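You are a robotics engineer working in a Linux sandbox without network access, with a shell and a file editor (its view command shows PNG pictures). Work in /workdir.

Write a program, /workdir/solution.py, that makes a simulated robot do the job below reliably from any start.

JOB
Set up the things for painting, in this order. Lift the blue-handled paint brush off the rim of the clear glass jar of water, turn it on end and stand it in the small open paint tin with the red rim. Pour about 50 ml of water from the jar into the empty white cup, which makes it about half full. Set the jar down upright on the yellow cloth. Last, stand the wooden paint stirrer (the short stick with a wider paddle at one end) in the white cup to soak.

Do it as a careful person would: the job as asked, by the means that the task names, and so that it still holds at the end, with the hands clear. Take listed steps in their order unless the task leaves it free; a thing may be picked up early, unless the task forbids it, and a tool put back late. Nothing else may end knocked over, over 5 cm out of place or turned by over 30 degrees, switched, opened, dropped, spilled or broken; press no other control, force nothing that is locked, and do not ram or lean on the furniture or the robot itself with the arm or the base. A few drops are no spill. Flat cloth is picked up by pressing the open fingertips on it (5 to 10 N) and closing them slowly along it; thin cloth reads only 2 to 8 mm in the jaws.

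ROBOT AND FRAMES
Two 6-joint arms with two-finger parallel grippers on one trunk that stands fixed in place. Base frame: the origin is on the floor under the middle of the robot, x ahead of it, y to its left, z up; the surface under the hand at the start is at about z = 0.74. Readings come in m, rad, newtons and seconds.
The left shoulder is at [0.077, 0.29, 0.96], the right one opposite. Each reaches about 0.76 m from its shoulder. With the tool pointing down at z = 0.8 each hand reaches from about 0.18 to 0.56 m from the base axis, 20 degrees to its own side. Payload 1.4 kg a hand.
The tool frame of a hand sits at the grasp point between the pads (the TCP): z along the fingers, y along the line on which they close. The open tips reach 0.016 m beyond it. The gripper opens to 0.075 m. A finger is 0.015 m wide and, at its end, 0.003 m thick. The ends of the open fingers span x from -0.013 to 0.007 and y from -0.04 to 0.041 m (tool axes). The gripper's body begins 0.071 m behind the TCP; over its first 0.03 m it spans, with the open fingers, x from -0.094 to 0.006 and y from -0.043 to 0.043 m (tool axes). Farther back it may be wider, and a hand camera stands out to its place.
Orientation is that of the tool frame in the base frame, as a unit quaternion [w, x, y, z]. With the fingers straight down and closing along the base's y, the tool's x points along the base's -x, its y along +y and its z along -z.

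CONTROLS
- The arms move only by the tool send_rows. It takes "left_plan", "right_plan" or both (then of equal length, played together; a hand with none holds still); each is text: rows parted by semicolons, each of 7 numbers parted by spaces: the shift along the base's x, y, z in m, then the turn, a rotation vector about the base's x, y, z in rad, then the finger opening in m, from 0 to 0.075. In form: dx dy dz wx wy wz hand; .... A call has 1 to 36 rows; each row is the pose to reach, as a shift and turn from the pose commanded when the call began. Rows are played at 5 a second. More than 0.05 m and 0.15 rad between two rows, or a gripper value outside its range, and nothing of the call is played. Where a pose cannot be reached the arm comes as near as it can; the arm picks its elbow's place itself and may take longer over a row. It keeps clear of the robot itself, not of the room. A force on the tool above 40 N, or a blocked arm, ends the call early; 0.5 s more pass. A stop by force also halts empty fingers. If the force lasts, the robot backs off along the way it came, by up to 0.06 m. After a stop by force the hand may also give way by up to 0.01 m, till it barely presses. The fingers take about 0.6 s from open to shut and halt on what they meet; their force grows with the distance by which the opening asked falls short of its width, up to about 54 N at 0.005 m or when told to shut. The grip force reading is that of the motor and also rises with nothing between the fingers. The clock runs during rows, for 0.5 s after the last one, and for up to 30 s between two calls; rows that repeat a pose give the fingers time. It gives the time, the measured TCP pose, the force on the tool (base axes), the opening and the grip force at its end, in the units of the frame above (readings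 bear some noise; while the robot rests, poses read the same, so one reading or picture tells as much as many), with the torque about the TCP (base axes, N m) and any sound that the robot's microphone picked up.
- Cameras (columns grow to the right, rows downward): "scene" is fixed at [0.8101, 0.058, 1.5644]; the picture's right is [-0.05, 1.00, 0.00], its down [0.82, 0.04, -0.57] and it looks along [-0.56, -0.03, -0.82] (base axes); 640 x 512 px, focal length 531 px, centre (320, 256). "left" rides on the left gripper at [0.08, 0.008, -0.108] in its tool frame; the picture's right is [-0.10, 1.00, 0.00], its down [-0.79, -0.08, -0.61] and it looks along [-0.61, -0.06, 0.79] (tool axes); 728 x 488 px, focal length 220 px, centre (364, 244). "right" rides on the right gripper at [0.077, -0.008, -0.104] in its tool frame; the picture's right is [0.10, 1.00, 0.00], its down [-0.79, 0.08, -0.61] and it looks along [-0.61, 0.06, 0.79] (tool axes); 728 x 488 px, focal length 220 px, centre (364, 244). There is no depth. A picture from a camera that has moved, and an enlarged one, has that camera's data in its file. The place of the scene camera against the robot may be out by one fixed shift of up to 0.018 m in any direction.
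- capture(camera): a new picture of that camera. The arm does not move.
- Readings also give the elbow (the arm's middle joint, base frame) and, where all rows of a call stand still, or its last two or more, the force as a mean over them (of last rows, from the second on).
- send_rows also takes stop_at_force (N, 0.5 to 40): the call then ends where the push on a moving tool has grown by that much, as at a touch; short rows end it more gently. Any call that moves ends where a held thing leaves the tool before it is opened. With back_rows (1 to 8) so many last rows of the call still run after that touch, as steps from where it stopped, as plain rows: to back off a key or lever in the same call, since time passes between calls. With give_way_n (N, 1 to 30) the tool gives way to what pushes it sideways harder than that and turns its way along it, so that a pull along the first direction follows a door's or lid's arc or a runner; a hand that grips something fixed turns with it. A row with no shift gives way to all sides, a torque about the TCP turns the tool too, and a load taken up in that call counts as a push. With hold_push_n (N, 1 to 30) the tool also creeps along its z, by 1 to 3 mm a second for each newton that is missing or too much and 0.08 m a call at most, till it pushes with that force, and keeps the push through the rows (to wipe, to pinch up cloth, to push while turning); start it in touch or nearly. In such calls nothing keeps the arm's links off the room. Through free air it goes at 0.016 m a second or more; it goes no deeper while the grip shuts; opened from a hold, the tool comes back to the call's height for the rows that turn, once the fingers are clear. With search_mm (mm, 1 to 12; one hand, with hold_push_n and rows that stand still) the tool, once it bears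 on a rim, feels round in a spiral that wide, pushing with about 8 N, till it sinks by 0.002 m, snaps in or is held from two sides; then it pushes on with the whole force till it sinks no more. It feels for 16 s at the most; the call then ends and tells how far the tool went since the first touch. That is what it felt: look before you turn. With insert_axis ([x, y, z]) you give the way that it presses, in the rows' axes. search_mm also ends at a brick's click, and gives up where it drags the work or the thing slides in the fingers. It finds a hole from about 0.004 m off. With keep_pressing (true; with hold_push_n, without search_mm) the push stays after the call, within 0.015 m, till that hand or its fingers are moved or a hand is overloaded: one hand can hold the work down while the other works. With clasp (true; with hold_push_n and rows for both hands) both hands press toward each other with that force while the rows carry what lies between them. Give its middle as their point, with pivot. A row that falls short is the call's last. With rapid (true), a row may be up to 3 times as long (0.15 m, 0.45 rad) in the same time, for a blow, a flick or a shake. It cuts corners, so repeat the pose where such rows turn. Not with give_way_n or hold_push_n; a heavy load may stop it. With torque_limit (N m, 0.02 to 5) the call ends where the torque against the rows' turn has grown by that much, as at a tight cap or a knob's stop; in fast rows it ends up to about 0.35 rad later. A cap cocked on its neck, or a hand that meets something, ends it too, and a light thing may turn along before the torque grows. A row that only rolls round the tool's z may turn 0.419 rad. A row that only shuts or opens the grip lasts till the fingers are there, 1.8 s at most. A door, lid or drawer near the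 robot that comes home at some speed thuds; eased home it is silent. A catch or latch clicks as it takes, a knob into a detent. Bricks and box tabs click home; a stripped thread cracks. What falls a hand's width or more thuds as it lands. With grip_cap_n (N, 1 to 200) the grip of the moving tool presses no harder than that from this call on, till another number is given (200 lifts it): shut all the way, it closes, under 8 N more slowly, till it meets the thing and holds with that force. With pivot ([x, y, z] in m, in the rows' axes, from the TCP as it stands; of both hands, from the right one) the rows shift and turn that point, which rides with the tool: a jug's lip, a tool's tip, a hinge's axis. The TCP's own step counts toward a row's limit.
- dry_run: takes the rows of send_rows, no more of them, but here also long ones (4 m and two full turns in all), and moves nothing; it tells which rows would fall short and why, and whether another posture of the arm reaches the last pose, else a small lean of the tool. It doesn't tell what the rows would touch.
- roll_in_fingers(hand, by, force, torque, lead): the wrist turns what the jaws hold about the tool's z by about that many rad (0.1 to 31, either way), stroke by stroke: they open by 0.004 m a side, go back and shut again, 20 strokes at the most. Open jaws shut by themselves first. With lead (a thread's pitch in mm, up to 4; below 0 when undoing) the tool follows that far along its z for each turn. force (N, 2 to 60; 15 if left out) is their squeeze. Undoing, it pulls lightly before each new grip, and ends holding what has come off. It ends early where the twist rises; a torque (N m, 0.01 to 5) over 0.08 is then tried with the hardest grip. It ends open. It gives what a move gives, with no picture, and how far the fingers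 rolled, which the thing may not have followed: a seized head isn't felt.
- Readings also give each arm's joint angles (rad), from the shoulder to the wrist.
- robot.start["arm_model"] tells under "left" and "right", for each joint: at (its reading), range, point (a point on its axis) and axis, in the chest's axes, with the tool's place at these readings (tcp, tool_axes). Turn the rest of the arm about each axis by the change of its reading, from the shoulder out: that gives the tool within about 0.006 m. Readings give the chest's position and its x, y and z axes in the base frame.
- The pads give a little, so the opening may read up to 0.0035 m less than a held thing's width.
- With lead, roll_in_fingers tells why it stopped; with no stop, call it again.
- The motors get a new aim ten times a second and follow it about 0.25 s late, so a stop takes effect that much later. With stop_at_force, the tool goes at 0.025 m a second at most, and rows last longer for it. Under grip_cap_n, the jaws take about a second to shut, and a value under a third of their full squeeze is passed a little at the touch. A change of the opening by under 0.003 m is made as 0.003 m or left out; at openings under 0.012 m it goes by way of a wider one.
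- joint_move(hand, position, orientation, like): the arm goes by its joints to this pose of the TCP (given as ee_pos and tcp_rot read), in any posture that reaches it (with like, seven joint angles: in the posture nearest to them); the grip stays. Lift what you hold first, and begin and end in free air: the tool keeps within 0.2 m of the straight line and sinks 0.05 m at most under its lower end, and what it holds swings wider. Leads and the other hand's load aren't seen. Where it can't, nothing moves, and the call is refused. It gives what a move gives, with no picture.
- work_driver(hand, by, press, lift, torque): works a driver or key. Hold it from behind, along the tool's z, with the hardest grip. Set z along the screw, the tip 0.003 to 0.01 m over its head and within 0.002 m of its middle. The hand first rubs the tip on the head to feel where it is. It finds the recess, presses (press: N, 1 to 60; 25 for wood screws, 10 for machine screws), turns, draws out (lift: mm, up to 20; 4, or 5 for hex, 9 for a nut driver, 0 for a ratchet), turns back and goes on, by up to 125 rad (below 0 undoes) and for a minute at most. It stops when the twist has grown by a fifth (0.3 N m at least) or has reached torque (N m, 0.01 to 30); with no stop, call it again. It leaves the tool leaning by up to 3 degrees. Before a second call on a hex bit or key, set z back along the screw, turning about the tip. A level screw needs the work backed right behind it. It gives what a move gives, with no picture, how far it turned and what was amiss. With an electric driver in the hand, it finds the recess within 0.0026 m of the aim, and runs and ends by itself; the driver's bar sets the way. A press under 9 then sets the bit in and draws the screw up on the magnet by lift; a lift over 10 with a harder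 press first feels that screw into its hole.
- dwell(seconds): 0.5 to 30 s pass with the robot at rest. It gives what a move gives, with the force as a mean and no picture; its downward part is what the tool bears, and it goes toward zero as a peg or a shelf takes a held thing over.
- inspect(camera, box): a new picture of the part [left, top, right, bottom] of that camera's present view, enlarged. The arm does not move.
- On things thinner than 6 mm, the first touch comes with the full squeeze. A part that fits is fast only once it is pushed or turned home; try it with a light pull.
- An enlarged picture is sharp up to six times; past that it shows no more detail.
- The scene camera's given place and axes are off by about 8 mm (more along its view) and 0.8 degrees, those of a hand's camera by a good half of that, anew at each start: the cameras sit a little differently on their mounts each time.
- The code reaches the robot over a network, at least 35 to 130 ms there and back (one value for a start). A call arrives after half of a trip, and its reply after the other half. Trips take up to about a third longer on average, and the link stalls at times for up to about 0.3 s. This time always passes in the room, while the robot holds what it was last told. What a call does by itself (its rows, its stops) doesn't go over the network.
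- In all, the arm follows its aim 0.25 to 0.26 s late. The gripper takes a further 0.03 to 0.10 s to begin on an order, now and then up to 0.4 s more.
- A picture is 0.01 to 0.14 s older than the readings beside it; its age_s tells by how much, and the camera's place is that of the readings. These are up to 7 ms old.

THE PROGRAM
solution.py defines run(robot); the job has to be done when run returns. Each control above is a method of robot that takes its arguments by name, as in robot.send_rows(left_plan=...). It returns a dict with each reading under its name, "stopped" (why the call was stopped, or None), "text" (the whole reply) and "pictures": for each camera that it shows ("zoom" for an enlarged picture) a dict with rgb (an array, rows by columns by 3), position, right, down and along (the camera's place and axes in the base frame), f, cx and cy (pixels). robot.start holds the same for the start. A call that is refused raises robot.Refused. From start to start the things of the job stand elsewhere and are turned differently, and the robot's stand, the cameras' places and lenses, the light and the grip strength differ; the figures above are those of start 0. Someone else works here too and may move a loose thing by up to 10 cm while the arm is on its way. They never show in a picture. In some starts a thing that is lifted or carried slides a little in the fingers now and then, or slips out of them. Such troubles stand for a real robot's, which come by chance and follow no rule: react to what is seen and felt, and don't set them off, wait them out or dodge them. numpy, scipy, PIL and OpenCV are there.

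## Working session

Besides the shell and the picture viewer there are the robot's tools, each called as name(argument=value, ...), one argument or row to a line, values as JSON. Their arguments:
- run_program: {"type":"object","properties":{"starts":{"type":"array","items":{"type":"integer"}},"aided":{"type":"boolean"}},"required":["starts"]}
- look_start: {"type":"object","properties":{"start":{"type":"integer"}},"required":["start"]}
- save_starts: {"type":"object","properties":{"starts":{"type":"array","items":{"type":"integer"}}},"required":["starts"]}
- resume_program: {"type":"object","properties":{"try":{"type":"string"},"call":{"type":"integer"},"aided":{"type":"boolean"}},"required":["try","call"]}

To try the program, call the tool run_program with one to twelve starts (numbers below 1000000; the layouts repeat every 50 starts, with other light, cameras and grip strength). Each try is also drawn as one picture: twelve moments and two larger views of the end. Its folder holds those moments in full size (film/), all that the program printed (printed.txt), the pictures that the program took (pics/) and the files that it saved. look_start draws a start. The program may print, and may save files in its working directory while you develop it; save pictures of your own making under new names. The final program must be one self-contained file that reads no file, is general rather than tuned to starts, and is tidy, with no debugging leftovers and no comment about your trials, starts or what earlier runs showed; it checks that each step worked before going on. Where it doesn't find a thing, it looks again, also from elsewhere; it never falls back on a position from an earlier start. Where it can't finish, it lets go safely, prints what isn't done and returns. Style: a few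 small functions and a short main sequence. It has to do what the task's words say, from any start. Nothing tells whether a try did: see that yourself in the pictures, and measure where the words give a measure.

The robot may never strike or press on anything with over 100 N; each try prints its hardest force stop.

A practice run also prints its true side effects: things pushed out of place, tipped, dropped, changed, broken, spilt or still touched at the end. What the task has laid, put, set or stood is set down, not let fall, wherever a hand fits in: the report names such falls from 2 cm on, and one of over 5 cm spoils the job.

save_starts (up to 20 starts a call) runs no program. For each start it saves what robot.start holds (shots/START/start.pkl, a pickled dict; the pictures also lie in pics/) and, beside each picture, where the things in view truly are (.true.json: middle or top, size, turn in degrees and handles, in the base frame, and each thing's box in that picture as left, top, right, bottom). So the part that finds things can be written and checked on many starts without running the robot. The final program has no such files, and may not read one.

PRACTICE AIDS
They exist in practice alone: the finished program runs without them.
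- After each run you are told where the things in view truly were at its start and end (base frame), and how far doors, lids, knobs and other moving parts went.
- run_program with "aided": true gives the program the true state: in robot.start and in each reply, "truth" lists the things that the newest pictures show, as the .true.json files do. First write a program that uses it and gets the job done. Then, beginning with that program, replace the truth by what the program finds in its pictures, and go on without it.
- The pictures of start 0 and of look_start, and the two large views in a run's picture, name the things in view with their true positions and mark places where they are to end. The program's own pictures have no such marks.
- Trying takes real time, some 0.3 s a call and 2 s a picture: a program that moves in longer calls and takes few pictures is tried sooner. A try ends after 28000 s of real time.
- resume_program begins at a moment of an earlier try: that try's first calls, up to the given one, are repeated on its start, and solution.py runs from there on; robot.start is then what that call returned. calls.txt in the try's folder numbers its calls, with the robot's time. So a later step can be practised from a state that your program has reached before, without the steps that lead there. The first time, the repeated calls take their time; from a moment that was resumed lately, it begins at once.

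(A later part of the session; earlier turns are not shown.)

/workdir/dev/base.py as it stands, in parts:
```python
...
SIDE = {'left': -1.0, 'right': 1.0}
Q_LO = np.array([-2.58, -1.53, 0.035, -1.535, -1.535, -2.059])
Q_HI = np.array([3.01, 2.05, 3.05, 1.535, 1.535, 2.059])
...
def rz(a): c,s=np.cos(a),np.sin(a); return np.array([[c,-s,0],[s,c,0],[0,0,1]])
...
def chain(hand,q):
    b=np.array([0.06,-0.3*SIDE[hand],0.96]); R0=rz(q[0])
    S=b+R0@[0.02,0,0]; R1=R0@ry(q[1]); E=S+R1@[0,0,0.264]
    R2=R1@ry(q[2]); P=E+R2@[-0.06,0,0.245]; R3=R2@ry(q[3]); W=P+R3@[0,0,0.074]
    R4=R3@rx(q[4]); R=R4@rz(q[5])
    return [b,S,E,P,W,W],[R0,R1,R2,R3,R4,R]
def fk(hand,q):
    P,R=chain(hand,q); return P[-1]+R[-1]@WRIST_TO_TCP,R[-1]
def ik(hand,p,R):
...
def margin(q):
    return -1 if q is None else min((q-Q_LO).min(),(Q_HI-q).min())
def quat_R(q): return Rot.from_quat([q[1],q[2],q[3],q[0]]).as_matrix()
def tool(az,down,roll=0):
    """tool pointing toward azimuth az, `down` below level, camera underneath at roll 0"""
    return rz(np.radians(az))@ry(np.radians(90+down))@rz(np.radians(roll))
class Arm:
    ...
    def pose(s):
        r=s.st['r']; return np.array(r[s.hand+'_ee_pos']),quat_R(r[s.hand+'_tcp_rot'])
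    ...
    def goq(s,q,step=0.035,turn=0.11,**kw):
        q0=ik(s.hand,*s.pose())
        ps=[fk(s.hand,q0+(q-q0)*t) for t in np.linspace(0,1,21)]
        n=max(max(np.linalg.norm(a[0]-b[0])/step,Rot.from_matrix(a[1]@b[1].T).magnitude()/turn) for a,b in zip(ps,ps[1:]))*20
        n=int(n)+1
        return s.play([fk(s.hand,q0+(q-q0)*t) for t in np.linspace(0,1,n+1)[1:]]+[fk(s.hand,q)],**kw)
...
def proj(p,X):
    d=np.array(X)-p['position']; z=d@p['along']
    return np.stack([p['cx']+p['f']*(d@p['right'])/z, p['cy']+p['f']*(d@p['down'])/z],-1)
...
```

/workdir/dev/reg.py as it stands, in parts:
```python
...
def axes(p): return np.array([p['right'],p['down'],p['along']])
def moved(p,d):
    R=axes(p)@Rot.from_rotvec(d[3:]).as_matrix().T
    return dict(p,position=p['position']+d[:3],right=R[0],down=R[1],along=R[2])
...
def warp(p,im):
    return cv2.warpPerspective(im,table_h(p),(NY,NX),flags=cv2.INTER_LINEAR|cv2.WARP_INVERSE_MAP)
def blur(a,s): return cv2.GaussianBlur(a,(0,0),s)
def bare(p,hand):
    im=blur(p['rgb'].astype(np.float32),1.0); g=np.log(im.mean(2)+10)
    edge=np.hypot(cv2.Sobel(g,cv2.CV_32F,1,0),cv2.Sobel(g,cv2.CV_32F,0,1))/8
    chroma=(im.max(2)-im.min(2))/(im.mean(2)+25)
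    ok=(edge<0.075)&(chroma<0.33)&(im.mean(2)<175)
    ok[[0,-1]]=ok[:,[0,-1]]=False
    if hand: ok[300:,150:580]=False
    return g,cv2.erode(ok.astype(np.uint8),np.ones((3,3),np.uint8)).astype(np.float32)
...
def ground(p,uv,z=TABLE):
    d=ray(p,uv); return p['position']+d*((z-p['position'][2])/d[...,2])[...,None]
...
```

View /workdir/dev/m0.png

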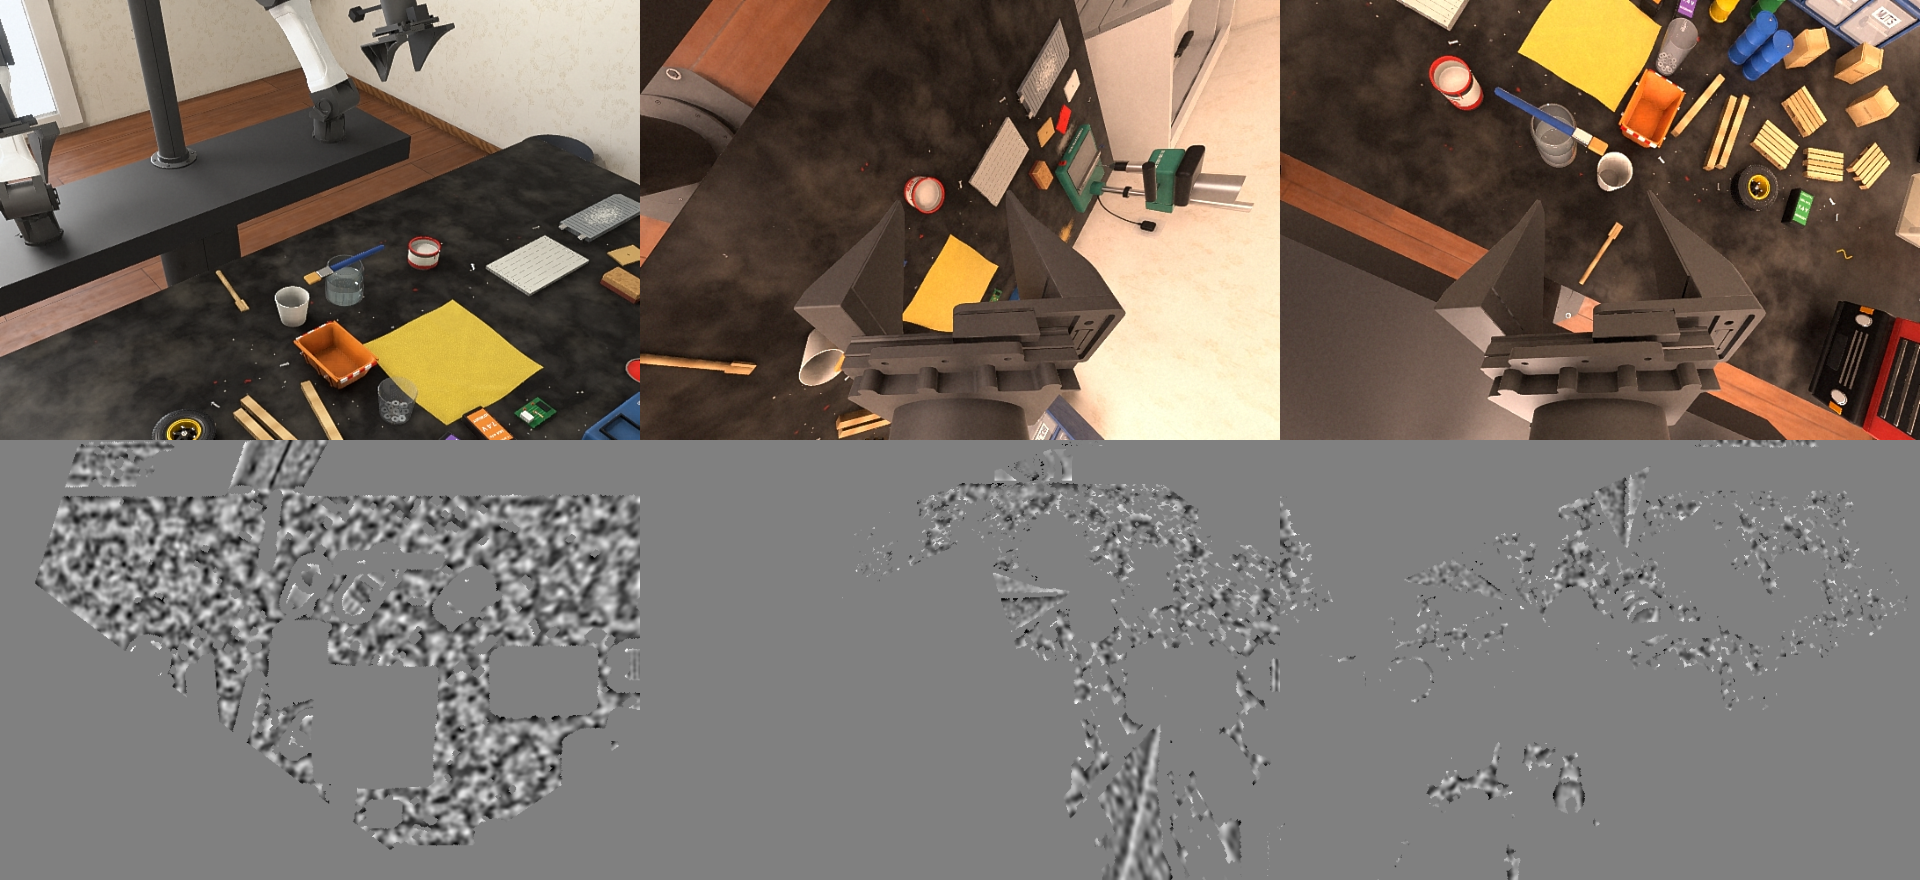

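```bash
cd /workdir/dev; python3 - <<'E'
s=open('reg.py').read()
s=s.replace("""    im=blur(p['rgb'].astype(np.float32),1.0); g=np.log(im.mean(2)+10)
""","""    im=blur(p['rgb'].astype(np.float32),1.0); g=np.log(im.mean(2)+10)
    t=warp(p,im)[60:400,100:650].reshape(-1,3); t=t[t.min(1)>5]; t=t[t.sum(1)<np.percentile(t.sum(1),60)]
    c=np.median(t/t.mean(1,keepdims=True),0); im=im/c.astype(np.float32)
""")
open('reg.py','w').write(s)
E
python3 reg.py | grep '^[0-9]'
cat > fit2.py <<'E'
from reg import *
import sys
np.set_printoptions(precision=2,suppress=True,linewidth=180)
def grav(hand,q):
    P,R=chain(hand,q)
    ax=[R[0][:,2],R[1][:,1],R[2][:,1],R[3][:,1],R[4][:,0],R[5][:,2]]
    com=[P[1],(P[1]+P[2])/2,(P[2]+P[3])/2,(P[3]+P[4])/2,P[4]+R[4]@[0,0,0.02],P[5]+R[5]@[0,0,0.07]]
    m=[0,1.4,1.0,0.45,0.37,0.6]
    return np.array([sum(np.cross(com[k]-P[j],[0,0,-9.81*m[k]])@ax[j] for k in range(j,6)) for j in range(6)])
def cam(hand,q,p,x,sg,tau,c):
    t0,R0=fk(hand,q)
    t,R=fk(hand,q+x[:6]+c[:6]*tau+c[6:12]*sg)
    cc=R0.T@(p['position']-t0)+x[6:9]; A=axes(p)@R0@Rot.from_rotvec(x[9:12]).as_matrix().T@R.T
    return dict(p,position=t+R@cc,right=A[0],down=A[1],along=A[2])
for s in [0,3,9]:
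    out=pickle.load(open(f'reg{s}.pkl','rb')); T,log=pickle.load(open(f'../runs/004_start{s}/log.pkl','rb')); sp=log[0][2]
    D=[];prev=np.zeros(6)
    for h,r,p,o in out:
        q=ik(h,np.array(r[h+'_ee_pos']),quat_R(r[h+'_tcp_rot']))
        if o is not None and len(o[1])>=45: D.append((h,q,p,o[1][::2],proj(sp,o[2][::2]),np.sign(q-prev),grav(h,q)))
        prev=q
    sig=np.array(([.05]*6+[.004]*3+[.008]*3)*2+[.015]*3+[.014]*3+[.03]*6+[.01]*6+[0.003])
    def res(x):
        e=[]; S=moved(sp,x[24:30])
        for h,q,p,uv,us,sg,tau in D:
            e.append((proj(cam(h,q,p,x[:12] if h=='left' else x[12:24],sg,tau,x[30:42]),ground(S,us,0.74+x[42]*0))-uv).ravel())
        return np.r_[np.concatenate(e),x/sig]
    f=least_squares(res,np.zeros(43),x_scale=sig,loss='soft_l1'); x=f.x; sd=np.sqrt(np.diag(np.linalg.inv(f.jac.T@f.jac)))
    print(s,'rms px %.2f'%np.sqrt(np.mean(res(x)[:-43]**2)))
    for k in (0,12): print('  off',np.degrees(x[k:k+6]),'mount',x[k+6:k+9]*1e3,np.degrees(x[k+9:k+12]),'sd',sd[k+6:k+9]*1e3)
    print('  scene',x[24:27]*1e3,np.degrees(x[27:30]),'comp',np.degrees(x[30:36]),'back',np.degrees(x[36:42]))
    S=moved(sp,x[24:30]); pickle.dump(S,open(f'S{s}.pkl','wb'))
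    # true scene camera from boxes
    tj=json.load(open(f'../shots/{s}/pics/000_scene.true.json')) if (json:=__import__('json')) else 0
    a=np.linspace(0,6.283,60)
    for t in tj['things']:
        if t['name']=='yellow duster': u=proj(S,t['corners'])
        elif t['name'] in('paint pot','mixing cup','water jar'):
            r=t['size'][0]/2; u=proj(S,np.vstack([np.c_[t['centre'][0]+r*np.cos(a),t['centre'][1]+r*np.sin(a),0*a+z] for z in t['foot_top_z'][1:]]))
        else: continue
        print('    ',t['name'],np.r_[u.min(0),u.max(0)]-t['box'])
E
python3 fit2.py
```

```text
0 [21, 116, 111, 121, 77, 28, 118, 46, 137, 145, 34, 26, 96, 59, 85, 23, 74, 124, 85, 71, 54, 63, 69, 53, 110, 105, 91, 110, 94, 54, 123, 59, 80, 73, 84, 50, 18, 160, 94, 15, 187, 97, 70, 98, 72, 51, 30, 112, 96, 68, 57, 75, 35, 122, 81, 129]
3 [48, 122, 121, 139, 67, 72, 146, 138, 122, 122, 83, 86, 166, 72, 96, 77, 142, 145, 80, 100, 93, 71, 95, 50, 95, 98, 101, 109, 68, 82, 89, 81, 79, 134, 132, 48, 72, 143, 124, 81, 167, 127, 93, 117, 111, 91, 66, 107, 111, 100, 96, 85, 90, 124, 76, 118]
9 [39, 107, 102, 136, 75, 80, 140, 130, 124, 110, 79, 75, 138, 68, 66, 76, 124, 134, 83, 80, 99, 44, 74, 61, 97, 91, 87, 84, 40, 35, 95, 43, 52, 95, 90, 26, 54, 93, 63, 61, 158, 50, 58, 110, 82, 86, 34, 83, 107, 68, 88, 51, 51, 121, 47, 70]
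0 rms px 0.80
  off [-0.96 -0.71 -1.25 -3.39 -0.11 -3.  ] mount [ 2.33 -0.21 -2.48] [-0.27 -0.05 -0.16] sd [0.19 1.06 0.31]
  off [-0.39 -0.88 -0.82 -1.42  1.58 -2.21] mount [  6.76  -3.4  -15.44] [ 0.2  -0.16 -0.  ] sd [0.21 1.01 0.27]
  scene [ 12.6  -19.86 -13.93] [ 0.02 -0.11 -0.56] comp [-0.    0.09  0.29  0.    0.09 -0.  ] back [-0.13 -0.12  0.02  0.03 -0.06 -0.  ]
     paint pot [  7.52  -4.77   4.13 -16.98]
     water jar [  6.34  -5.71   6.11 -27.22]
     mixing cup [  5.68  -2.43   5.47 -16.35]
     yellow duster [ 9.53 -4.64 11.09 22.82]
3 rms px 0.67
  off [ 1.01 -0.58 -0.12 -0.82  1.    0.25] mount [-5.01  3.25  2.96] [-0.13  0.14 -0.09] sd [0.17 0.96 0.26]
  off [ 0.87 -0.66 -0.41 -2.78  1.03 -0.09] mount [-2.51 -3.4   2.67] [-0.12  0.03 -0.08] sd [0.17 0.98 0.22]
  scene [13.12  9.18 -2.35] [-0.32  0.42  0.81] comp [ 0.    0.07  0.08  0.27  0.37 -0.  ] back [-0.14 -0.05 -0.01 -0.02 -0.05 -0.03]
     paint pot [ -0.97  -0.05  -2.39 -18.91]
     water jar [ -2.83  -1.74  -2.71 -36.86]
     mixing cup [ -3.3   -1.27  -3.44 -23.66]
     yellow duster [-8.08 -0.61 -4.71 -1.44]
9 rms px 0.74
  off [-0.16 -0.9  -0.63  1.6   1.77  1.32] mount [ 0.22 -0.76  3.33] [-0.05 -0.24  0.02] sd [0.17 0.97 0.3 ]
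  off [-0.15 -1.8   0.73  2.12  0.94 -0.51] mount [-6.88 -0.16  3.83] [-0.34  0.48  0.08] sd [0.21 0.93 0.28]
  scene [-19.78 -17.91 -11.47] [-0.64  0.17 -0.45] comp [-0.    0.12  0.25  0.41  0.89  0.  ] back [-0.13 -0.11 -0.03 -0.01 -0.07 -0.04]
     paint pot [  6.83   3.9    3.43 -13.97]
     water jar [  3.63   4.48   4.83 -28.16]
     mixing cup [  1.95   7.07   3.09 -12.69]
     yellow duster [ 4.53  6.16 22.89 59.16]
```

```bash
cd /workdir/dev; cat > v4.py <<'E'
from reg import *
def circ(c,r,z): a=np.linspace(0,6.283,40); return np.c_[c[0]+r*np.cos(a),c[1]+r*np.sin(a),0*a+z]
ims=[]
for s in [0,3,9]:
    T,log=pickle.load(open(f'../runs/004_start{s}/log.pkl','rb')); sp=log[0][2]; S=pickle.load(open(f'S{s}.pkl','rb'))
    im=cv2.resize(sp['rgb'][:,:,::-1],None,fx=2,fy=2,interpolation=cv2.INTER_CUBIC)
    for p,col in [(sp,(255,0,255)),(S,(0,255,0))]:
        for n,rr,z in [('paint pot',.027,.785),('mixing cup',.027,.8),('water jar',.032,.825)]:
            cv2.polylines(im,[(2*proj(p,circ(T[n]['centre'],rr,z))).astype(np.int32)],True,col)
        cv2.polylines(im,[(2*proj(p,T['yellow duster']['corners'])).astype(np.int32)],True,col)
    ims.append(im[480:,380:1020])
cv2.imwrite('m0.png',np.hstack(ims))
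E
python3 v4.py
```

```text
(no output)
```

View /workdir/dev/m0.png

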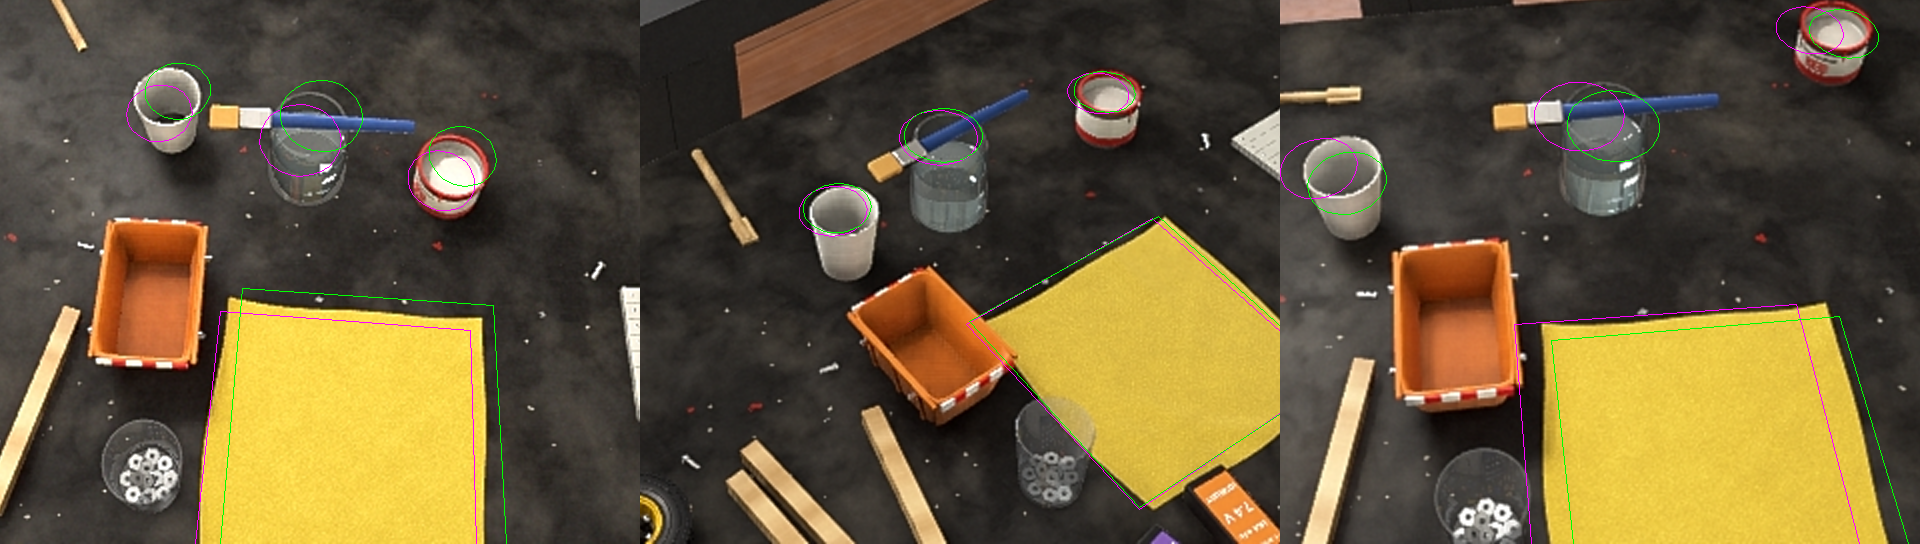

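```bash
cd /workdir/dev; cat > fit3.py <<'E'
from reg import *
import sys,json
np.set_printoptions(precision=2,suppress=True,linewidth=200)
exec(open('fit2.py').read().split('def cam')[0].split('np.set_printoptions(precision=2,suppress=True,linewidth=180)')[1])
def cam(hand,q,p,x,sg,tau,c):
    t0,R0=fk(hand,q)
    t,R=fk(hand,q+x[:6]+c[:6]*tau+c[6:12]*sg)
    b=np.array([0.06,-0.3*SIDE[hand],0.96]); B=Rot.from_rotvec([x[15],x[16],0]).as_matrix()
    t=b+B@(t-b)+x[12:15]; R=B@R
    cc=R0.T@(p['position']-t0)+x[6:9]; A=axes(p)@R0@Rot.from_rotvec(x[9:12]).as_matrix().T@R.T
    return dict(p,position=t+R@cc,right=A[0],down=A[1],along=A[2])
def anchor(s,sp):
    tj=json.load(open(f'../shots/{s}/pics/000_scene.true.json')); a=np.linspace(0,6.283,90); M=[]
    for t in tj['things']:
        b=np.array(t['box'],float); ok=np.array([b[0]>0,b[1]>0,b[2]<640,b[3]<512])
        if t['name']=='yellow duster': continue
        if t['name'] in('paint pot','water jar','spare wheel'):
            r=t['size'][0]/2; X=np.vstack([np.c_[t['centre'][0]+r*np.cos(a),t['centre'][1]+r*np.sin(a),0*a+z] for z in t['foot_top_z']])
            if t['name']=='spare wheel': continue
        elif t['name'] in('model timber','spare floor panel'):
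            X=np.array([[i,j,k] for i in(-.5,.5) for j in (-.5,.5) for k in(-.5,.5)])*t['size']@rz(np.radians(t['yaw'])).T+t['centre']
        else: continue
        M.append((X,b,ok))
    def res(d):
        S=moved(sp,d); e=[]
        for X,b,ok in M:
            u=proj(S,X); e+=list((np.r_[u.min(0)-.5,u.max(0)+.5]-b)[ok])
        return np.r_[e,d/([.015]*3+[.014]*3)*0.4]
    f=least_squares(res,np.zeros(6),x_scale=.01,loss='soft_l1',f_scale=.5); print('anchor',f.x[:3]*1e3,np.degrees(f.x[3:]),'rms %.2f'%np.sqrt(np.mean(f.fun[:-6]**2)))
    return M
for s in [0,3,9]:
    out=pickle.load(open(f'reg{s}.pkl','rb')); T,log=pickle.load(open(f'../runs/004_start{s}/log.pkl','rb')); sp=log[0][2]
    M=anchor(s,sp)
    D=[];prev=np.zeros(6)
    for h,r,p,o in out:
        q=ik(h,np.array(r[h+'_ee_pos']),quat_R(r[h+'_tcp_rot']))
        if o is not None and len(o[1])>=45: D.append((h,q,p,o[1][::2],proj(sp,o[2][::2]),np.sign(q-prev),grav(h,q)))
        prev=q
    for tilt in (1e-5,.02):
        sig=np.array(([.05]*6+[.005]*3+[.008]*3+[.015]*3+[tilt]*2)*2+[.015]*3+[.014]*3+[.03]*6+[.01]*6)
        def res(x):
            e=[]; S=moved(sp,x[34:40])
            for h,q,p,uv,us,sg,tau in D:
                e.append((proj(cam(h,q,p,x[:17] if h=='left' else x[17:34],sg,tau,x[40:52]),ground(S,us))-uv).ravel())
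            for X,b,ok in M:
                u=proj(S,X); e.append(2*(np.r_[u.min(0)-.5,u.max(0)+.5]-b)[ok])
            return np.r_[np.concatenate(e),x/sig]
        f=least_squares(res,np.zeros(52),x_scale=sig,loss='soft_l1'); x=f.x; sd=np.sqrt(np.diag(np.linalg.inv(f.jac.T@f.jac)))
        print(s,'rms px %.3f'%np.sqrt(np.mean(res(x)[:-90]**2)))
        for k in (0,17): print('  off',np.degrees(x[k:k+6]),'mount',x[k+6:k+9]*1e3,np.degrees(x[k+9:k+12]),'base',x[k+12:k+15]*1e3,np.degrees(x[k+15:k+17]))
        print('  scene',x[34:37]*1e3,np.degrees(x[37:40]),'comp',np.degrees(x[40:46]),'back',np.degrees(x[46:52]))
E
python3 fit3.py
```

```text
anchor [-13.52   0.36  -5.31] [-0.29 -1.45  0.4 ] rms 0.81
0 rms px 0.783
  off [-0.25 -0.41 -0.76 -3.72 -0.12 -2.99] mount [ 2.36 -0.31 -2.32] [-0.29 -0.03 -0.16] base [-11.11   4.6    2.68] [ 0. -0.]
  off [ 0.31 -1.04 -0.79 -0.93  1.59 -2.19] mount [  6.8   -3.4  -15.73] [ 0.19 -0.16 -0.01] base [-3.15  4.47 -2.89] [-0. -0.]
  scene [  5.65  -7.4  -13.61] [ 0.08 -0.1   0.1 ] comp [-0.    0.09  0.2   0.11  0.06 -0.  ] back [-0.13 -0.12  0.03  0.03 -0.05 -0.01]
0 rms px 0.614
  off [-0.16  1.   -1.09 -3.87  0.08 -3.06] mount [2.08 0.46 0.71] [-0.2   0.02 -0.08] base [-16.89   4.78   3.17] [ 0.14 -1.35]
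  off [ 0.32  0.05 -1.13 -0.88  1.57 -2.18] mount [  6.61  -3.56 -13.2 ] [ 0.18 -0.14 -0.04] base [-5.07  3.68 -0.77] [ 0.21 -0.49]
  scene [  5.22  -8.02 -13.05] [ 0.13 -0.13  0.1 ] comp [0.   0.05 0.19 0.4  0.96 0.  ] back [-0.13 -0.09  0.01  0.02 -0.05 -0.02]
anchor [ 4.02 49.81 66.65] [-3.05 -1.53  1.99] rms 3.59
3 rms px 0.665
  off [ 0.35 -0.45 -0.47 -0.67  1.01  0.21] mount [-4.85  3.3   2.51] [-0.13  0.13 -0.07] base [-3.22  2.45 -0.74] [ 0. -0.]
  off [ 0.24 -0.4  -0.64 -2.85  1.03 -0.05] mount [-2.32 -3.45  2.42] [-0.12  0.01 -0.11] base [-10.23   1.43   0.74] [-0. -0.]
  scene [ 2.34 -0.67 -1.09] [-0.33  0.42  0.17] comp [-0.    0.06  0.11  0.18  0.24 -0.  ] back [-0.14 -0.05 -0.01 -0.02 -0.06 -0.02]
3 rms px 0.556
  off [ 0.32 -0.32 -0.5  -0.56  1.1   0.22] mount [-5.15  3.7   5.14] [-0.08  0.15 -0.09] base [-3.13  2.29  0.76] [ 0.19 -0.11]
  off [ 0.22  1.08 -1.33 -2.66  1.06 -0.04] mount [-2.19 -3.53  4.32] [-0.15 -0.07 -0.09] base [-14.26   1.51  -0.31] [ 0.3  -1.08]
  scene [ 1.04  0.71 -2.33] [-0.36  0.42  0.14] comp [0.   0.04 0.11 0.4  0.96 0.  ] back [-0.13 -0.04 -0.01 -0.02 -0.06 -0.03]
anchor [-15.34  -5.88   0.95] [-0.78 -0.8   0.29] rms 1.96
9 rms px 0.704
  off [ 0.34 -0.2  -0.91  1.88  1.81  1.28] mount [ 0.96 -0.91  1.36] [-0.08 -0.27 -0.  ] base [ 8.63  1.98 -1.28] [ 0. -0.]
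  off [ 0.49 -1.04  0.15  2.71  0.95 -0.41] mount [-5.85 -0.33  2.04] [-0.36  0.39  0.07] base [14.54 -2.14 -2.35] [-0. -0.]
  scene [-4.88 -9.54 -7.29] [-0.65  0.12  0.1 ] comp [0.   0.08 0.18 0.23 0.3  0.  ] back [-0.13 -0.08 -0.01 -0.02 -0.07 -0.04]
9 rms px 0.616
  off [ 0.39  0.4  -0.74  1.96  1.92  1.25] mount [ 1.08 -0.05  4.27] [ 0.02 -0.29  0.05] base [ 6.56  1.55 -0.5 ] [ 0.18 -0.51]
  off [ 0.55  0.68 -0.3   2.97  0.96 -0.36] mount [-5.39 -0.4   3.84] [-0.38  0.28  0.06] base [11.05 -3.15 -3.16] [ 0.29 -1.07]
  scene [ -5.49 -10.03  -7.27] [-0.62  0.09  0.09] comp [-0.    0.03  0.09  0.5   1.07  0.  ] back [-0.12 -0.05 -0.01 -0.03 -0.06 -0.04]
```

```bash
cd /workdir/dev; cat > fit4.py <<'E'
exec(open('fit3.py').read().split('for s in [0,3,9]')[0])
def cam(hand,q,p,x,sg,tau,c):
    t0,R0=fk(hand,q)
    qq=q+x[:6]+c[:6]*tau+c[6:12]*sg
    t,R=fk(hand,qq); t,_=fk(hand,qq+x[17:23])
    b=np.array([0.06,-0.3*SIDE[hand],0.96]); B=Rot.from_rotvec([x[15],x[16],0]).as_matrix()
    t=b+B@(t-b)+x[12:15]; R=B@R
    cc=R0.T@(p['position']-t0)+x[6:9]; A=axes(p)@R0@Rot.from_rotvec(x[9:12]).as_matrix().T@R.T
    return dict(p,position=t+R@cc,right=A[0],down=A[1],along=A[2])
for s in [0,3,9]:
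    out=pickle.load(open(f'reg{s}.pkl','rb')); T,log=pickle.load(open(f'../runs/004_start{s}/log.pkl','rb')); sp=log[0][2]
    D=[];prev=np.zeros(6)
    for h,r,p,o in out:
        q=ik(h,np.array(r[h+'_ee_pos']),quat_R(r[h+'_tcp_rot']))
        if o is not None and len(o[1])>=45: D.append((h,q,p,o[1][::2],proj(sp,o[2][::2]),np.sign(q-prev),grav(h,q)))
        prev=q
    for base,tilt,split in ((1e-5,1e-5,.05),(.015,.02,1e-5),(.015,.02,.05)):
        sig=np.array(([.05]*6+[.005]*3+[.008]*3+[base]*3+[tilt]*2+[split]*6)*2+[.015]*3+[.014]*3+[.03]*6+[.01]*6)
        def res(x):
            e=[]; S=moved(sp,x[46:52])
            for h,q,p,uv,us,sg,tau in D:
                e.append((proj(cam(h,q,p,x[:23] if h=='left' else x[23:46],sg,tau,x[52:]),ground(S,us))-uv).ravel())
            return np.r_[np.concatenate(e),x/sig]
        f=least_squares(res,np.zeros(64),x_scale=sig,loss='soft_l1',max_nfev=12); x=f.x
        print(s,(base,tilt,split),'rms px %.3f'%np.sqrt(np.mean(res(x)[:-64]**2)))
        for k in (0,23): print('  off',np.degrees(x[k:k+6]),'mount',x[k+6:k+9]*1e3,'base',x[k+12:k+15]*1e3,np.degrees(x[k+15:k+17]),'split',np.degrees(x[k+17:k+23]))
        print('  scene',x[46:49]*1e3,np.degrees(x[49:52]),'comp',np.degrees(x[52:58]))
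E
python3 fit4.py
```

```text
0 (1e-05, 1e-05, 0.05) rms px 0.665
  off [-0.41 -0.87 -1.12 -2.42 -0.3  -2.56] mount [ 2.19 -0.61 -2.47] base [-0.  0.  0.] [ 0. -0.] split [-0.62  0.65  0.42 -0.39  0.59  0.92]
  off [-0.32 -0.5  -0.66 -0.83  1.62 -2.11] mount [  7.01  -3.09 -15.51] base [ 0. -0. -0.] [-0. -0.] split [-0.11  0.31  0.16  0.01 -0.23 -0.66]
  scene [ 12.5  -19.49 -14.27] [ 0.02 -0.1  -0.49] comp [-0.    0.06  0.1   0.31 -0.03  0.  ]
0 (0.015, 0.02, 1e-05) rms px 0.614
  off [-0.13  0.97 -1.07 -3.86  0.08 -3.06] mount [2.06 0.45 0.7 ] base [-11.63   4.18   3.07] [ 0.14 -1.35] split [-0.  0.  0.  0.  0.  0.]
  off [ 0.35  0.02 -1.11 -0.88  1.57 -2.18] mount [  6.6   -3.56 -13.21] base [ 0.56  3.18 -0.87] [ 0.21 -0.49] split [-0.  0.  0.  0. -0. -0.]
  scene [ 10.55  -8.11 -13.23] [ 0.13 -0.13  0.13] comp [-0.    0.05  0.18  0.4   0.96  0.  ]
0 (0.015, 0.02, 0.05) rms px 0.587
  off [ 0.08  0.02 -0.96 -2.59 -0.04 -2.83] mount [ 2.15 -0.64  0.42] base [-10.61   4.31   3.56] [ 0.01 -1.12] split [-0.36  1.16  0.15 -0.9   0.06  0.83]
  off [ 0.39 -0.1  -0.73 -0.62  1.55 -2.07] mount [  6.86  -3.38 -13.28] base [-0.09  3.12 -0.18] [ 0.12 -0.48] split [-0.16  0.45 -0.16 -0.07 -0.07 -0.46]
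  scene [ 10.78  -8.2  -12.96] [ 0.1  -0.12  0.13] comp [-0.    0.04  0.08  0.53  0.85 -0.  ]
3 (1e-05, 1e-05, 0.05) rms px 0.646
  off [ 1.02 -0.49 -0.13 -0.62  0.97  0.27] mount [-5.2   3.1   3.43] base [ 0.  0. -0.] [ 0. -0.] split [-0.08 -0.09  0.27 -0.21  0.14  0.42]
  off [ 0.74 -0.9  -0.8  -1.97  1.14 -0.24] mount [-2.55 -2.64  2.68] base [-0. -0.  0.] [-0. -0.] split [ 0.12  0.39  0.48 -0.38 -0.31 -1.04]
  scene [11.96  8.54 -3.08] [-0.32  0.43  0.76] comp [0.   0.07 0.02 0.38 0.42 0.  ]
3 (0.015, 0.02, 1e-05) rms px 0.610
  off [ 0.33 -0.6   0.01 -0.59  1.12  0.23] mount [-4.16  3.53  1.47] base [ 2.16  1.1  -2.55] [0.25 0.08] split [ 0.  0.  0.  0. -0.  0.]
  off [ 0.18  0.2  -0.75 -2.46  1.03 -0.16] mount [-1.85 -2.68  0.88] base [-7.47  0.94 -3.61] [ 0.1  -0.49] split [-0.  0.  0.  0.  0. -0.]
  scene [ 5.31 -2.04 -1.62] [-0.33  0.4   0.08] comp [-0.    0.05  0.01  0.16 -0.23 -0.  ]
3 (0.015, 0.02, 0.05) rms px 0.554
  off [ 0.24 -0.31 -0.42 -0.5   1.12  0.19] mount [-5.07  3.36  5.21] base [2.19 1.25 1.03] [ 0.21 -0.14] split [ 0.05  0.09 -0.02 -0.09 -0.02  0.55]
  off [ 0.15  0.12 -1.1  -1.88  1.05 -0.05] mount [-2.19 -2.79  4.36] base [-9.13  0.51  0.64] [ 0.25 -1.03] split [ 0.01  1.05 -0.15 -0.72  0.01 -0.99]
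  scene [ 6.08 -1.78 -2.01] [-0.35  0.42  0.08] comp [-0.    0.03  0.09  0.42  0.97  0.  ]
9 (1e-05, 1e-05, 0.05) rms px 0.690
  off [-0.01 -0.2  -0.12  1.1   1.64  1.51] mount [ 0.19 -0.19  3.58] base [-0.  0. -0.] [ 0. -0.] split [-0.19 -0.26 -0.18  1.04  0.49 -0.26]
  off [-0.31 -0.51  0.69  1.58  1.11 -0.67] mount [-6.81  0.28  3.76] base [ 0. -0. -0.] [-0. -0.] split [ 0.18 -0.84  0.37  1.16 -0.5  -0.69]
  scene [-21.02 -18.07 -12.12] [-0.66  0.16 -0.48] comp [-0.    0.1   0.1   0.62  0.87  0.  ]
9 (0.015, 0.02, 1e-05) rms px 0.616
  off [ 0.4   0.45 -0.77  1.96  1.92  1.25] mount [ 1.12 -0.05  4.28] base [ 2.06  5.44 -0.3 ] [ 0.18 -0.51] split [-0.  0.  0.  0. -0. -0.]
  off [ 0.56  0.73 -0.34  2.96  0.96 -0.36] mount [-5.36 -0.41  3.86] base [ 6.66  0.56 -2.98] [ 0.29 -1.07] split [ 0.  0.  0.  0. -0. -0.]
  scene [-9.66 -6.13 -7.03] [-0.62  0.09  0.1 ] comp [-0.    0.03  0.09  0.5   1.07  0.  ]
9 (0.015, 0.02, 0.05) rms px 0.612
  off [0.43 0.54 0.02 1.39 1.89 1.29] mount [ 1.1  -0.01  3.99] base [2.3  5.21 0.07] [ 0.19 -0.42] split [-0.02  0.02 -0.5   0.77  0.09 -0.08]
  off [ 0.51  0.89  0.5   2.28  0.97 -0.41] mount [-5.38 -0.28  3.68] base [ 6.78  0.7  -2.86] [ 0.27 -1.  ] split [ 0.06 -0.14 -0.5   0.83 -0.02 -0.09]
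  scene [-10.23  -6.06  -7.28] [-0.63  0.09  0.1 ] comp [-0.    0.02  0.02  0.57  0.98 -0.  ]
```

```bash
cd /workdir/dev; cat > e_fric.py <<'E'
def run(robot):
    st={'r':robot.start}
    A={h:Arm(robot,h,st) for h in SIDE}
    park={h:ik(h,np.array([0.22,-0.33*SIDE[h],1.08]),tool(0,65)) for h in SIDE}
    A['right'].goq(park['right'])
    h='left'; a=A[h]; cmd=[ik(h,*a.pose())]; log=[]
    def send(q,n=1,hold=0):
        p0,R0=fk(h,cmd[0]); P=[fk(h,cmd[0]+(q-cmd[0])*t) for t in list(np.linspace(0,1,n+1)[1:])+[1]*hold]
        rows=['%.6f %.6f %.6f %.6f %.6f %.6f %.4f'%(*(p-p0),*Rot.from_matrix(R@R0.T).as_rotvec(),0.075) for p,R in P]
        t=time.time(); st['r']=robot.send_rows(left_plan=';'.join(rows)); cmd[0]=q; log.append((q,a.q(),st['r']['left_wrist_force'],time.time()-t))
    q0=ik(h,np.array([0.42,0.1,0.92]),tool(-30,50))
    send(q0,15)
    for k in list(range(1,9))+list(range(7,-9,-1))+list(range(-7,1)):
        send(q0+np.radians(0.4)*k*np.array([1,1,-1,1,1,1]))
    for k in (10,0,-10,0):
        send(q0+np.radians(1)*k*np.array([1,1,-1,1,1,1])*[1,.3,1,1,1,1],6)
        st['r']=robot.dwell(seconds=2); log.append((cmd[0],a.q(),st['r']['left_wrist_force'],0))
    pickle.dump((q0,log),open('log.pkl','wb'))
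    sp=robot.start['pictures']['scene']; pics=[]
    if sp['position'][2]<1.32:
      for p,R in [([0.42,0.0,0.93],tool(0,90)),([0.42,0.0,0.93],tool(0,90,90)),([0.42,0.0,0.93],tool(0,90,-45)),([0.5,-0.0,0.98],tool(-10,0,0)),([0.42,-0.1,0.98],tool(-90,0,0)),([0.42,-0.1,0.98],tool(-90,0,90))]:
        q=ik(h,np.array(p),R); print(margin(q)); a.goq(np.clip(q,Q_LO+.02,Q_HI-.02)); p,R=a.pose()
        u,v=proj(sp,p+R@[-0.02,0,-0.12]); u=np.clip(u,190,450); v=np.clip(v,152,360)
        pics.append((p,R,robot.inspect(camera='scene',box=[int(u-190),int(v-152),int(u+190),int(v+152)])['pictures']['zoom']))
      pickle.dump(pics,open('pics.pkl','wb'))
E
cat base.py e_fric.py > ../solution.py
```

```text
(no output)
```

run_program(
  starts=[2,5],
)

```text
start 2: the program crashed; ended at 48 s after 42 calls; force stops 0; side effects: none; picture: runs/005_start2/film.png
truly, at the start (base frame, m): paint brush middle [0.356, 0.071, 0.83], turned -90.0 degrees; paint pot middle [0.353, 0.179, 0.763], turned -60.0 degrees; water jar middle [0.355, 0.07, 0.782], turned -90.0 degrees; mixing cup middle [0.366, -0.015, 0.77], turned -69.0 degrees; yellow duster middle [0.573, 0.106, 0.74], its own corners [[0.473, 0.21, 0.741], [0.467, 0.012, 0.741], [0.666, 0.006, 0.742], [0.672, 0.203, 0.741]], 100% lying open; paint stirrer middle [0.218, -0.166, 0.744], turned -62.0 degrees; stray screw middle [0.432, -0.107, 0.742], turned -106.0 degrees; model skip middle [0.48, -0.045, 0.763], turned 0.0 degrees; stray screw middle [0.441, -0.231, 0.742], turned 20.0 degrees; spare wheel middle [0.47, -0.295, 0.751], turned -90.0 degrees; model timber middle [0.535, -0.188, 0.747], turned -85.0 degrees; model timber middle [0.56, -0.125, 0.747], turned -104.0 degrees; model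 timber middle [0.55, -0.21, 0.747], turned -86.0 degrees; spare floor panel middle [0.495, 0.4, 0.744], turned -90.0 degrees; cup of nuts middle [0.605, -0.035, 0.77], turned -90.0 degrees
truly, at the end (base frame, m): paint brush middle [0.356, 0.071, 0.83], turned -90.0 degrees; paint pot middle [0.353, 0.179, 0.763], turned -60.0 degrees; water jar middle [0.355, 0.07, 0.782], turned -90.0 degrees; mixing cup middle [0.366, -0.015, 0.77], turned -69.0 degrees; yellow duster middle [0.573, 0.106, 0.74], its own corners [[0.473, 0.21, 0.741], [0.467, 0.012, 0.741], [0.666, 0.006, 0.742], [0.672, 0.203, 0.741]], 100% lying open; paint stirrer middle [0.218, -0.166, 0.744], turned -62.0 degrees; model skip middle [0.48, -0.045, 0.763], turned 0.0 degrees; stray screw middle [0.432, -0.107, 0.742], turned -106.0 degrees; cup of nuts middle [0.605, -0.035, 0.77], turned -90.0 degrees; model timber middle [0.56, -0.125, 0.747], turned -104.0 degrees; near cab door middle [0.175, -0.595, 0.899], turned to 0.0 degrees (shut 0.0, open 80.0); far cab door middle [0.349, -0.595, 0.899], turned to 0.0 degrees (shut 0.0, open 80.0); orange battery middle [0.71, 0.04, 0.75], turned -96.0 degrees; model timber middle [0.535, -0.188, 0.747], turned -85.0 degrees; tail light board middle [0.725, 0.12, 0.747], turned -90.0 degrees; spare floor panel middle [0.495, 0.4, 0.744], turned -90.0 degrees
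truly, parts that move: near cab door turns from 0 (shut) to 80 (open) degrees: 0 at the start, 0 to 0 on the way, 0 at the end; far cab door turns from 0 (shut) to 80 (open) degrees: 0 at the start, 0 to 0 on the way, 0 at the end
-1
Traceback (most recent call last):
  File "solution.py", line 92, in run
    q=ik(h,np.array(p),R); print(margin(q)); a.goq(np.clip(q,Q_LO+.02,Q_HI-.02)); p,R=a.pose()
                                                   ~~~~~~~^^^^^^^^^^^^^^^^^^^^^
TypeError: '>=' not supported between instances of 'NoneType' and 'float'

start 5: the program ran to its end; ended at 51 s after 42 calls; force stops 0; side effects: none; picture: runs/005_start5/film.png
truly, at the start (base frame, m): paint brush middle [0.406, 0.021, 0.83], turned -90.0 degrees; paint pot middle [0.352, 0.266, 0.763], turned -3.0 degrees; water jar middle [0.405, 0.02, 0.782], turned -90.0 degrees; mixing cup middle [0.4, -0.064, 0.77], turned -139.0 degrees; yellow duster middle [0.623, 0.056, 0.74], its own corners [[0.523, 0.16, 0.741], [0.517, -0.038, 0.741], [0.716, -0.044, 0.742], [0.722, 0.153, 0.741]], 100% lying open; paint stirrer middle [0.317, -0.207, 0.744], turned -95.0 degrees; model skip middle [0.53, -0.095, 0.763], turned 0.0 degrees; spare floor panel middle [0.545, 0.35, 0.744], turned -90.0 degrees; model timber middle [0.585, -0.238, 0.747], turned -85.0 degrees
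truly, at the end (base frame, m): paint brush middle [0.406, 0.021, 0.83], turned -90.0 degrees; paint pot middle [0.352, 0.266, 0.763], turned -3.0 degrees; water jar middle [0.405, 0.02, 0.782], turned -90.0 degrees; mixing cup middle [0.4, -0.064, 0.77], turned -139.0 degrees; yellow duster middle [0.623, 0.056, 0.74], its own corners [[0.523, 0.16, 0.741], [0.517, -0.038, 0.741], [0.716, -0.044, 0.742], [0.722, 0.153, 0.741]], 100% lying open; paint stirrer middle [0.317, -0.207, 0.744], turned -95.0 degrees; model skip middle [0.53, -0.095, 0.763], turned 0.0 degrees; spare floor panel middle [0.545, 0.35, 0.744], turned -90.0 degrees; cup of nuts middle [0.655, -0.085, 0.77], turned -90.0 degrees; near cab door middle [0.225, -0.645, 0.899], turned to 0.0 degrees (shut 0.0, open 80.0); model timber middle [0.61, -0.175, 0.747], turned -104.0 degrees; tail light board middle [0.775, 0.07, 0.747], turned -90.0 degrees; orange battery middle [0.76, -0.01, 0.75], turned -96.0 degrees; far cab door middle [0.399, -0.645, 0.899], turned to 0.0 degrees (shut 0.0, open 80.0); model timber middle [0.585, -0.238, 0.747], turned -85.0 degrees; purple battery middle [0.77, -0.07, 0.75], turned -81.0 degrees
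truly, parts that move: near cab door turns from 0 (shut) to 80 (open) degrees: 0 at the start, 0 to 0 on the way, 0 at the end; far cab door turns from 0 (shut) to 80 (open) degrees: 0 at the start, 0 to 0 on the way, 0 at the end
```

```bash
cd /workdir/dev; python3 - <<'E'
from base import *
np.set_printoptions(precision=2,suppress=True,linewidth=200)
L=[pickle.load(open(f'../runs/005_start{s}/log.pkl','rb')) for s in (2,5)]
for i in range(len(L[0][1])):
    print('%5.1f'%np.degrees(L[0][1][i][0]-L[0][0])[0],*[np.degrees(l[i][1]-l[i][0]) for q0,l in L],L[0][1][i][2],'%.1f'%L[0][1][i][3])
E
```

```text
  0.0 [ 0.37  0.25 -0.52  0.7   0.05 -0.08] [-0.03  0.54 -0.64  0.7  -0.64 -0.48] [5.4, -1.9, -0.2] 3.7
  0.4 [ 0.26 -0.04 -0.12  0.3  -0.12 -0.31] [-0.03  0.14 -0.12  0.18 -0.12 -0.36] [-2.3, 0.3, 0.6] 1.5
  0.8 [-0.14 -0.38  0.16 -0.04 -0.23 -0.48] [-0.14 -0.15  0.28 -0.33 -0.23 -0.31] [-0.9, -0.8, 0.5] 0.9
  1.2 [-0.14 -0.66  0.56 -0.33 -0.12 -0.36] [-0.25 -0.43  0.39 -0.1  -0.35 -0.36] [-2.7, 0.7, 0.3] 0.8
  1.6 [-0.37 -0.55  0.68 -0.5  -0.46 -0.07] [-0.37 -0.43  0.39  0.07 -0.46 -0.36] [-6.3, 3.1, -1.1] 0.9
  2.0 [-0.14 -0.37  0.39 -0.1  -0.12  0.04] [-0.37 -0.66  0.79 -0.44 -0.63 -0.59] [-5.8, 1.7, -0.3] 0.9
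  2.4 [-0.25 -0.55  0.56 -0.21 -0.34 -0.19] [-0.25 -0.83  1.08 -0.84 -0.34 -0.7 ] [-5.5, 1.8, -0.7] 0.9
  2.8 [-0.08 -0.66  0.79 -0.61 -0.11  0.04] [-0.25 -0.43  0.67 -0.61 -0.34 -0.59] [-6.8, 2.3, -0.7] 0.8
  3.2 [-0.13 -0.37  0.39 -0.21 -0.34 -0.3 ] [-0.13 -0.43  0.56 -0.61 -0.34 -0.47] [-4.3, 1.4, -0.9] 1.4
  2.8 [-0.08 -0.03 -0.01  0.3  -0.06  0.04] [ 0.04 -0.03  0.16 -0.1  -0.06 -0.07] [0.3, 1.0, -2.0] 0.9
  2.4 [ 0.32  0.37 -0.36  0.36  0.34  0.44] [ 0.27  0.37 -0.24  0.3   0.29  0.21] [6.8, -1.7, 0.7] 0.9
  2.0 [ 0.27  0.77 -0.76  0.7   0.17  0.21] [ 0.04  0.66 -0.36  0.19  0.17  0.04] [2.4, -0.4, -0.7] 0.9
  1.6 [ 0.38  0.77 -0.81  0.76  0.34  0.5 ] [ 0.15  0.83 -0.53  0.47  0.28  0.04] [4.2, -0.9, 1.1] 0.8
  1.2 [ 0.43  0.65 -0.41  0.59  0.57  0.21] [0.15 0.37 0.05 0.07 0.17 0.04] [1.7, 1.0, 0.1] 0.9
  0.8 [ 0.43  0.83 -0.75  0.7   0.68  0.5 ] [ 0.38  0.77 -0.35  0.59  0.57  0.44] [3.6, -0.3, -1.4] 0.9
  0.4 [ 0.43  0.77 -0.52  0.47  0.34  0.44] [ 0.15  0.65 -0.35  0.18  0.28  0.32] [6.0, -3.7, -0.1] 1.4
  0.0 [ 0.43  0.77 -0.75  0.7   0.68  0.61] [ 0.15  0.82 -0.64  0.58  0.17  0.21] [5.9, -2.5, -0.6] 0.9
 -0.4 [ 0.55  0.76 -0.64  0.58  0.68  0.44] [ 0.37  0.82 -0.52  0.47  0.45  0.21] [3.3, -1.8, -0.4] 0.9
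 -0.8 [ 0.26  0.82 -0.81  0.87  0.28  0.32] [ 0.14  0.82 -0.41  0.58  0.05  0.21] [3.6, -1.5, 0.7] 0.8
 -1.2 [ 0.43  0.82 -0.63  0.7   0.68  0.61] [ 0.26  0.76 -0.4   0.47  0.16  0.15] [3.2, -0.6, -0.3] 0.8
 -1.6 [ 0.43  0.76 -0.46  0.29  0.45  0.32] [ 0.14  0.53 -0.12  0.29  0.28  0.43] [6.5, -2.1, 0.8] 0.8
 -2.0 [ 0.14  0.82 -0.75  0.46  0.05  0.2 ] [ 0.14  0.82 -0.46  0.29  0.16  0.15] [7.2, -2.2, -0.2] 0.9
 -2.4 [ 0.37  0.64 -0.23  0.18  0.45  0.55] [ 0.25  0.93 -0.74  0.69  0.45  0.32] [4.2, -1.2, 0.9] 1.5
 -2.8 [ 0.37  0.64 -0.46  0.4   0.45  0.2 ] [ 0.14  0.64 -0.34  0.29  0.27  0.31] [3.7, -1.9, -0.3] 0.8
 -3.2 [ 0.25  0.76 -0.46  0.4   0.39  0.43] [ 0.37  0.64 -0.34  0.29  0.44  0.31] [5.4, -1.8, 1.2] 0.8
 -2.8 [ 0.02  0.47  0.06 -0.23  0.04  0.14] [-0.03  0.24  0.17  0.    0.04 -0.09] [0.6, -1.0, 0.9] 0.8
 -2.4 [-0.26  0.07  0.34 -0.51 -0.36 -0.26] [-0.15 -0.16  0.46 -0.11 -0.24 -0.37] [-1.3, 0.0, 0.1] 0.9
 -2.0 [-0.15 -0.27  0.34 -0.22 -0.01 -0.08] [-0.26 -0.56  0.69 -0.51 -0.13 -0.37] [-4.0, 0.7, -0.8] 1.0
 -1.6 [-0.26 -0.67  0.74 -0.74 -0.24 -0.25] [-0.26 -0.56  0.57 -0.39 -0.41 -0.37] [-2.7, 0.4, 0.7] 1.0
 -1.2 [-0.26 -0.56  0.57 -0.34 -0.12 -0.2 ] [-0.37 -0.67  0.68 -0.62 -0.47 -0.37] [-4.1, 1.8, -1.2] 1.5
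 -0.8 [-0.14 -0.55  0.57 -0.39 -0.07 -0.2 ] [-0.26 -0.67  0.97 -0.79 -0.24 -0.37] [-6.5, 2.8, -1.0] 1.0
 -0.4 [-0.03 -0.44  0.68 -0.62 -0.12 -0.19] [-0.14 -0.55  0.45 -0.39 -0.24 -0.37] [-6.8, 1.7, -1.6] 0.9
  0.0 [ 0.03 -0.38  0.17 -0.1   0.17 -0.08] [-0.14 -0.78  0.68 -0.5  -0.23 -0.37] [-3.7, 1.0, -0.9] 1.0
 10.0 [-0.23 -0.63  0.48 -0.13 -0.32 -0.11] [-0.34 -0.57  0.54 -0.59 -0.55 -0.45] [-4.7, 0.8, -2.1] 2.1
 10.0 [-0.23 -0.63  0.48 -0.13 -0.32 -0.11] [-0.23 -0.57  0.54 -0.59 -0.55 -0.45] [-3.5, -0.4, -0.9] 0.0
  0.0 [ 0.37  0.54 -0.35  0.47  0.68  0.44] [ 0.26  0.65 -0.41  0.76  0.34  0.32] [4.4, -1.1, 1.4] 2.5
  0.0 [ 0.37  0.54 -0.35  0.47  0.68  0.44] [ 0.26  0.65 -0.41  0.76  0.34  0.32] [2.9, -0.8, -0.1] 0.0
-10.0 [ 0.23  0.44 -0.04  0.16  0.25  0.3 ] [ 0.06  0.56 -0.32  0.67 -0.03  0.12] [0.0, 2.0, -0.7] 1.8
-10.0 [ 0.23  0.33 -0.04  0.1   0.25  0.3 ] [ 0.06  0.56 -0.32  0.67 -0.03  0.12] [1.7, 0.0, -0.1] 0.0
  0.0 [-0.26 -0.55  0.68 -0.5  -0.46  0.04] [-0.37 -0.55  0.68 -0.79 -0.52 -0.48] [-6.7, 2.9, -1.2] 1.5
  0.0 [-0.26 -0.38  0.45 -0.5  -0.46  0.04] [-0.37 -0.55  0.68 -0.79 -0.52 -0.48] [-2.5, 1.5, -0.6] 0.0
```

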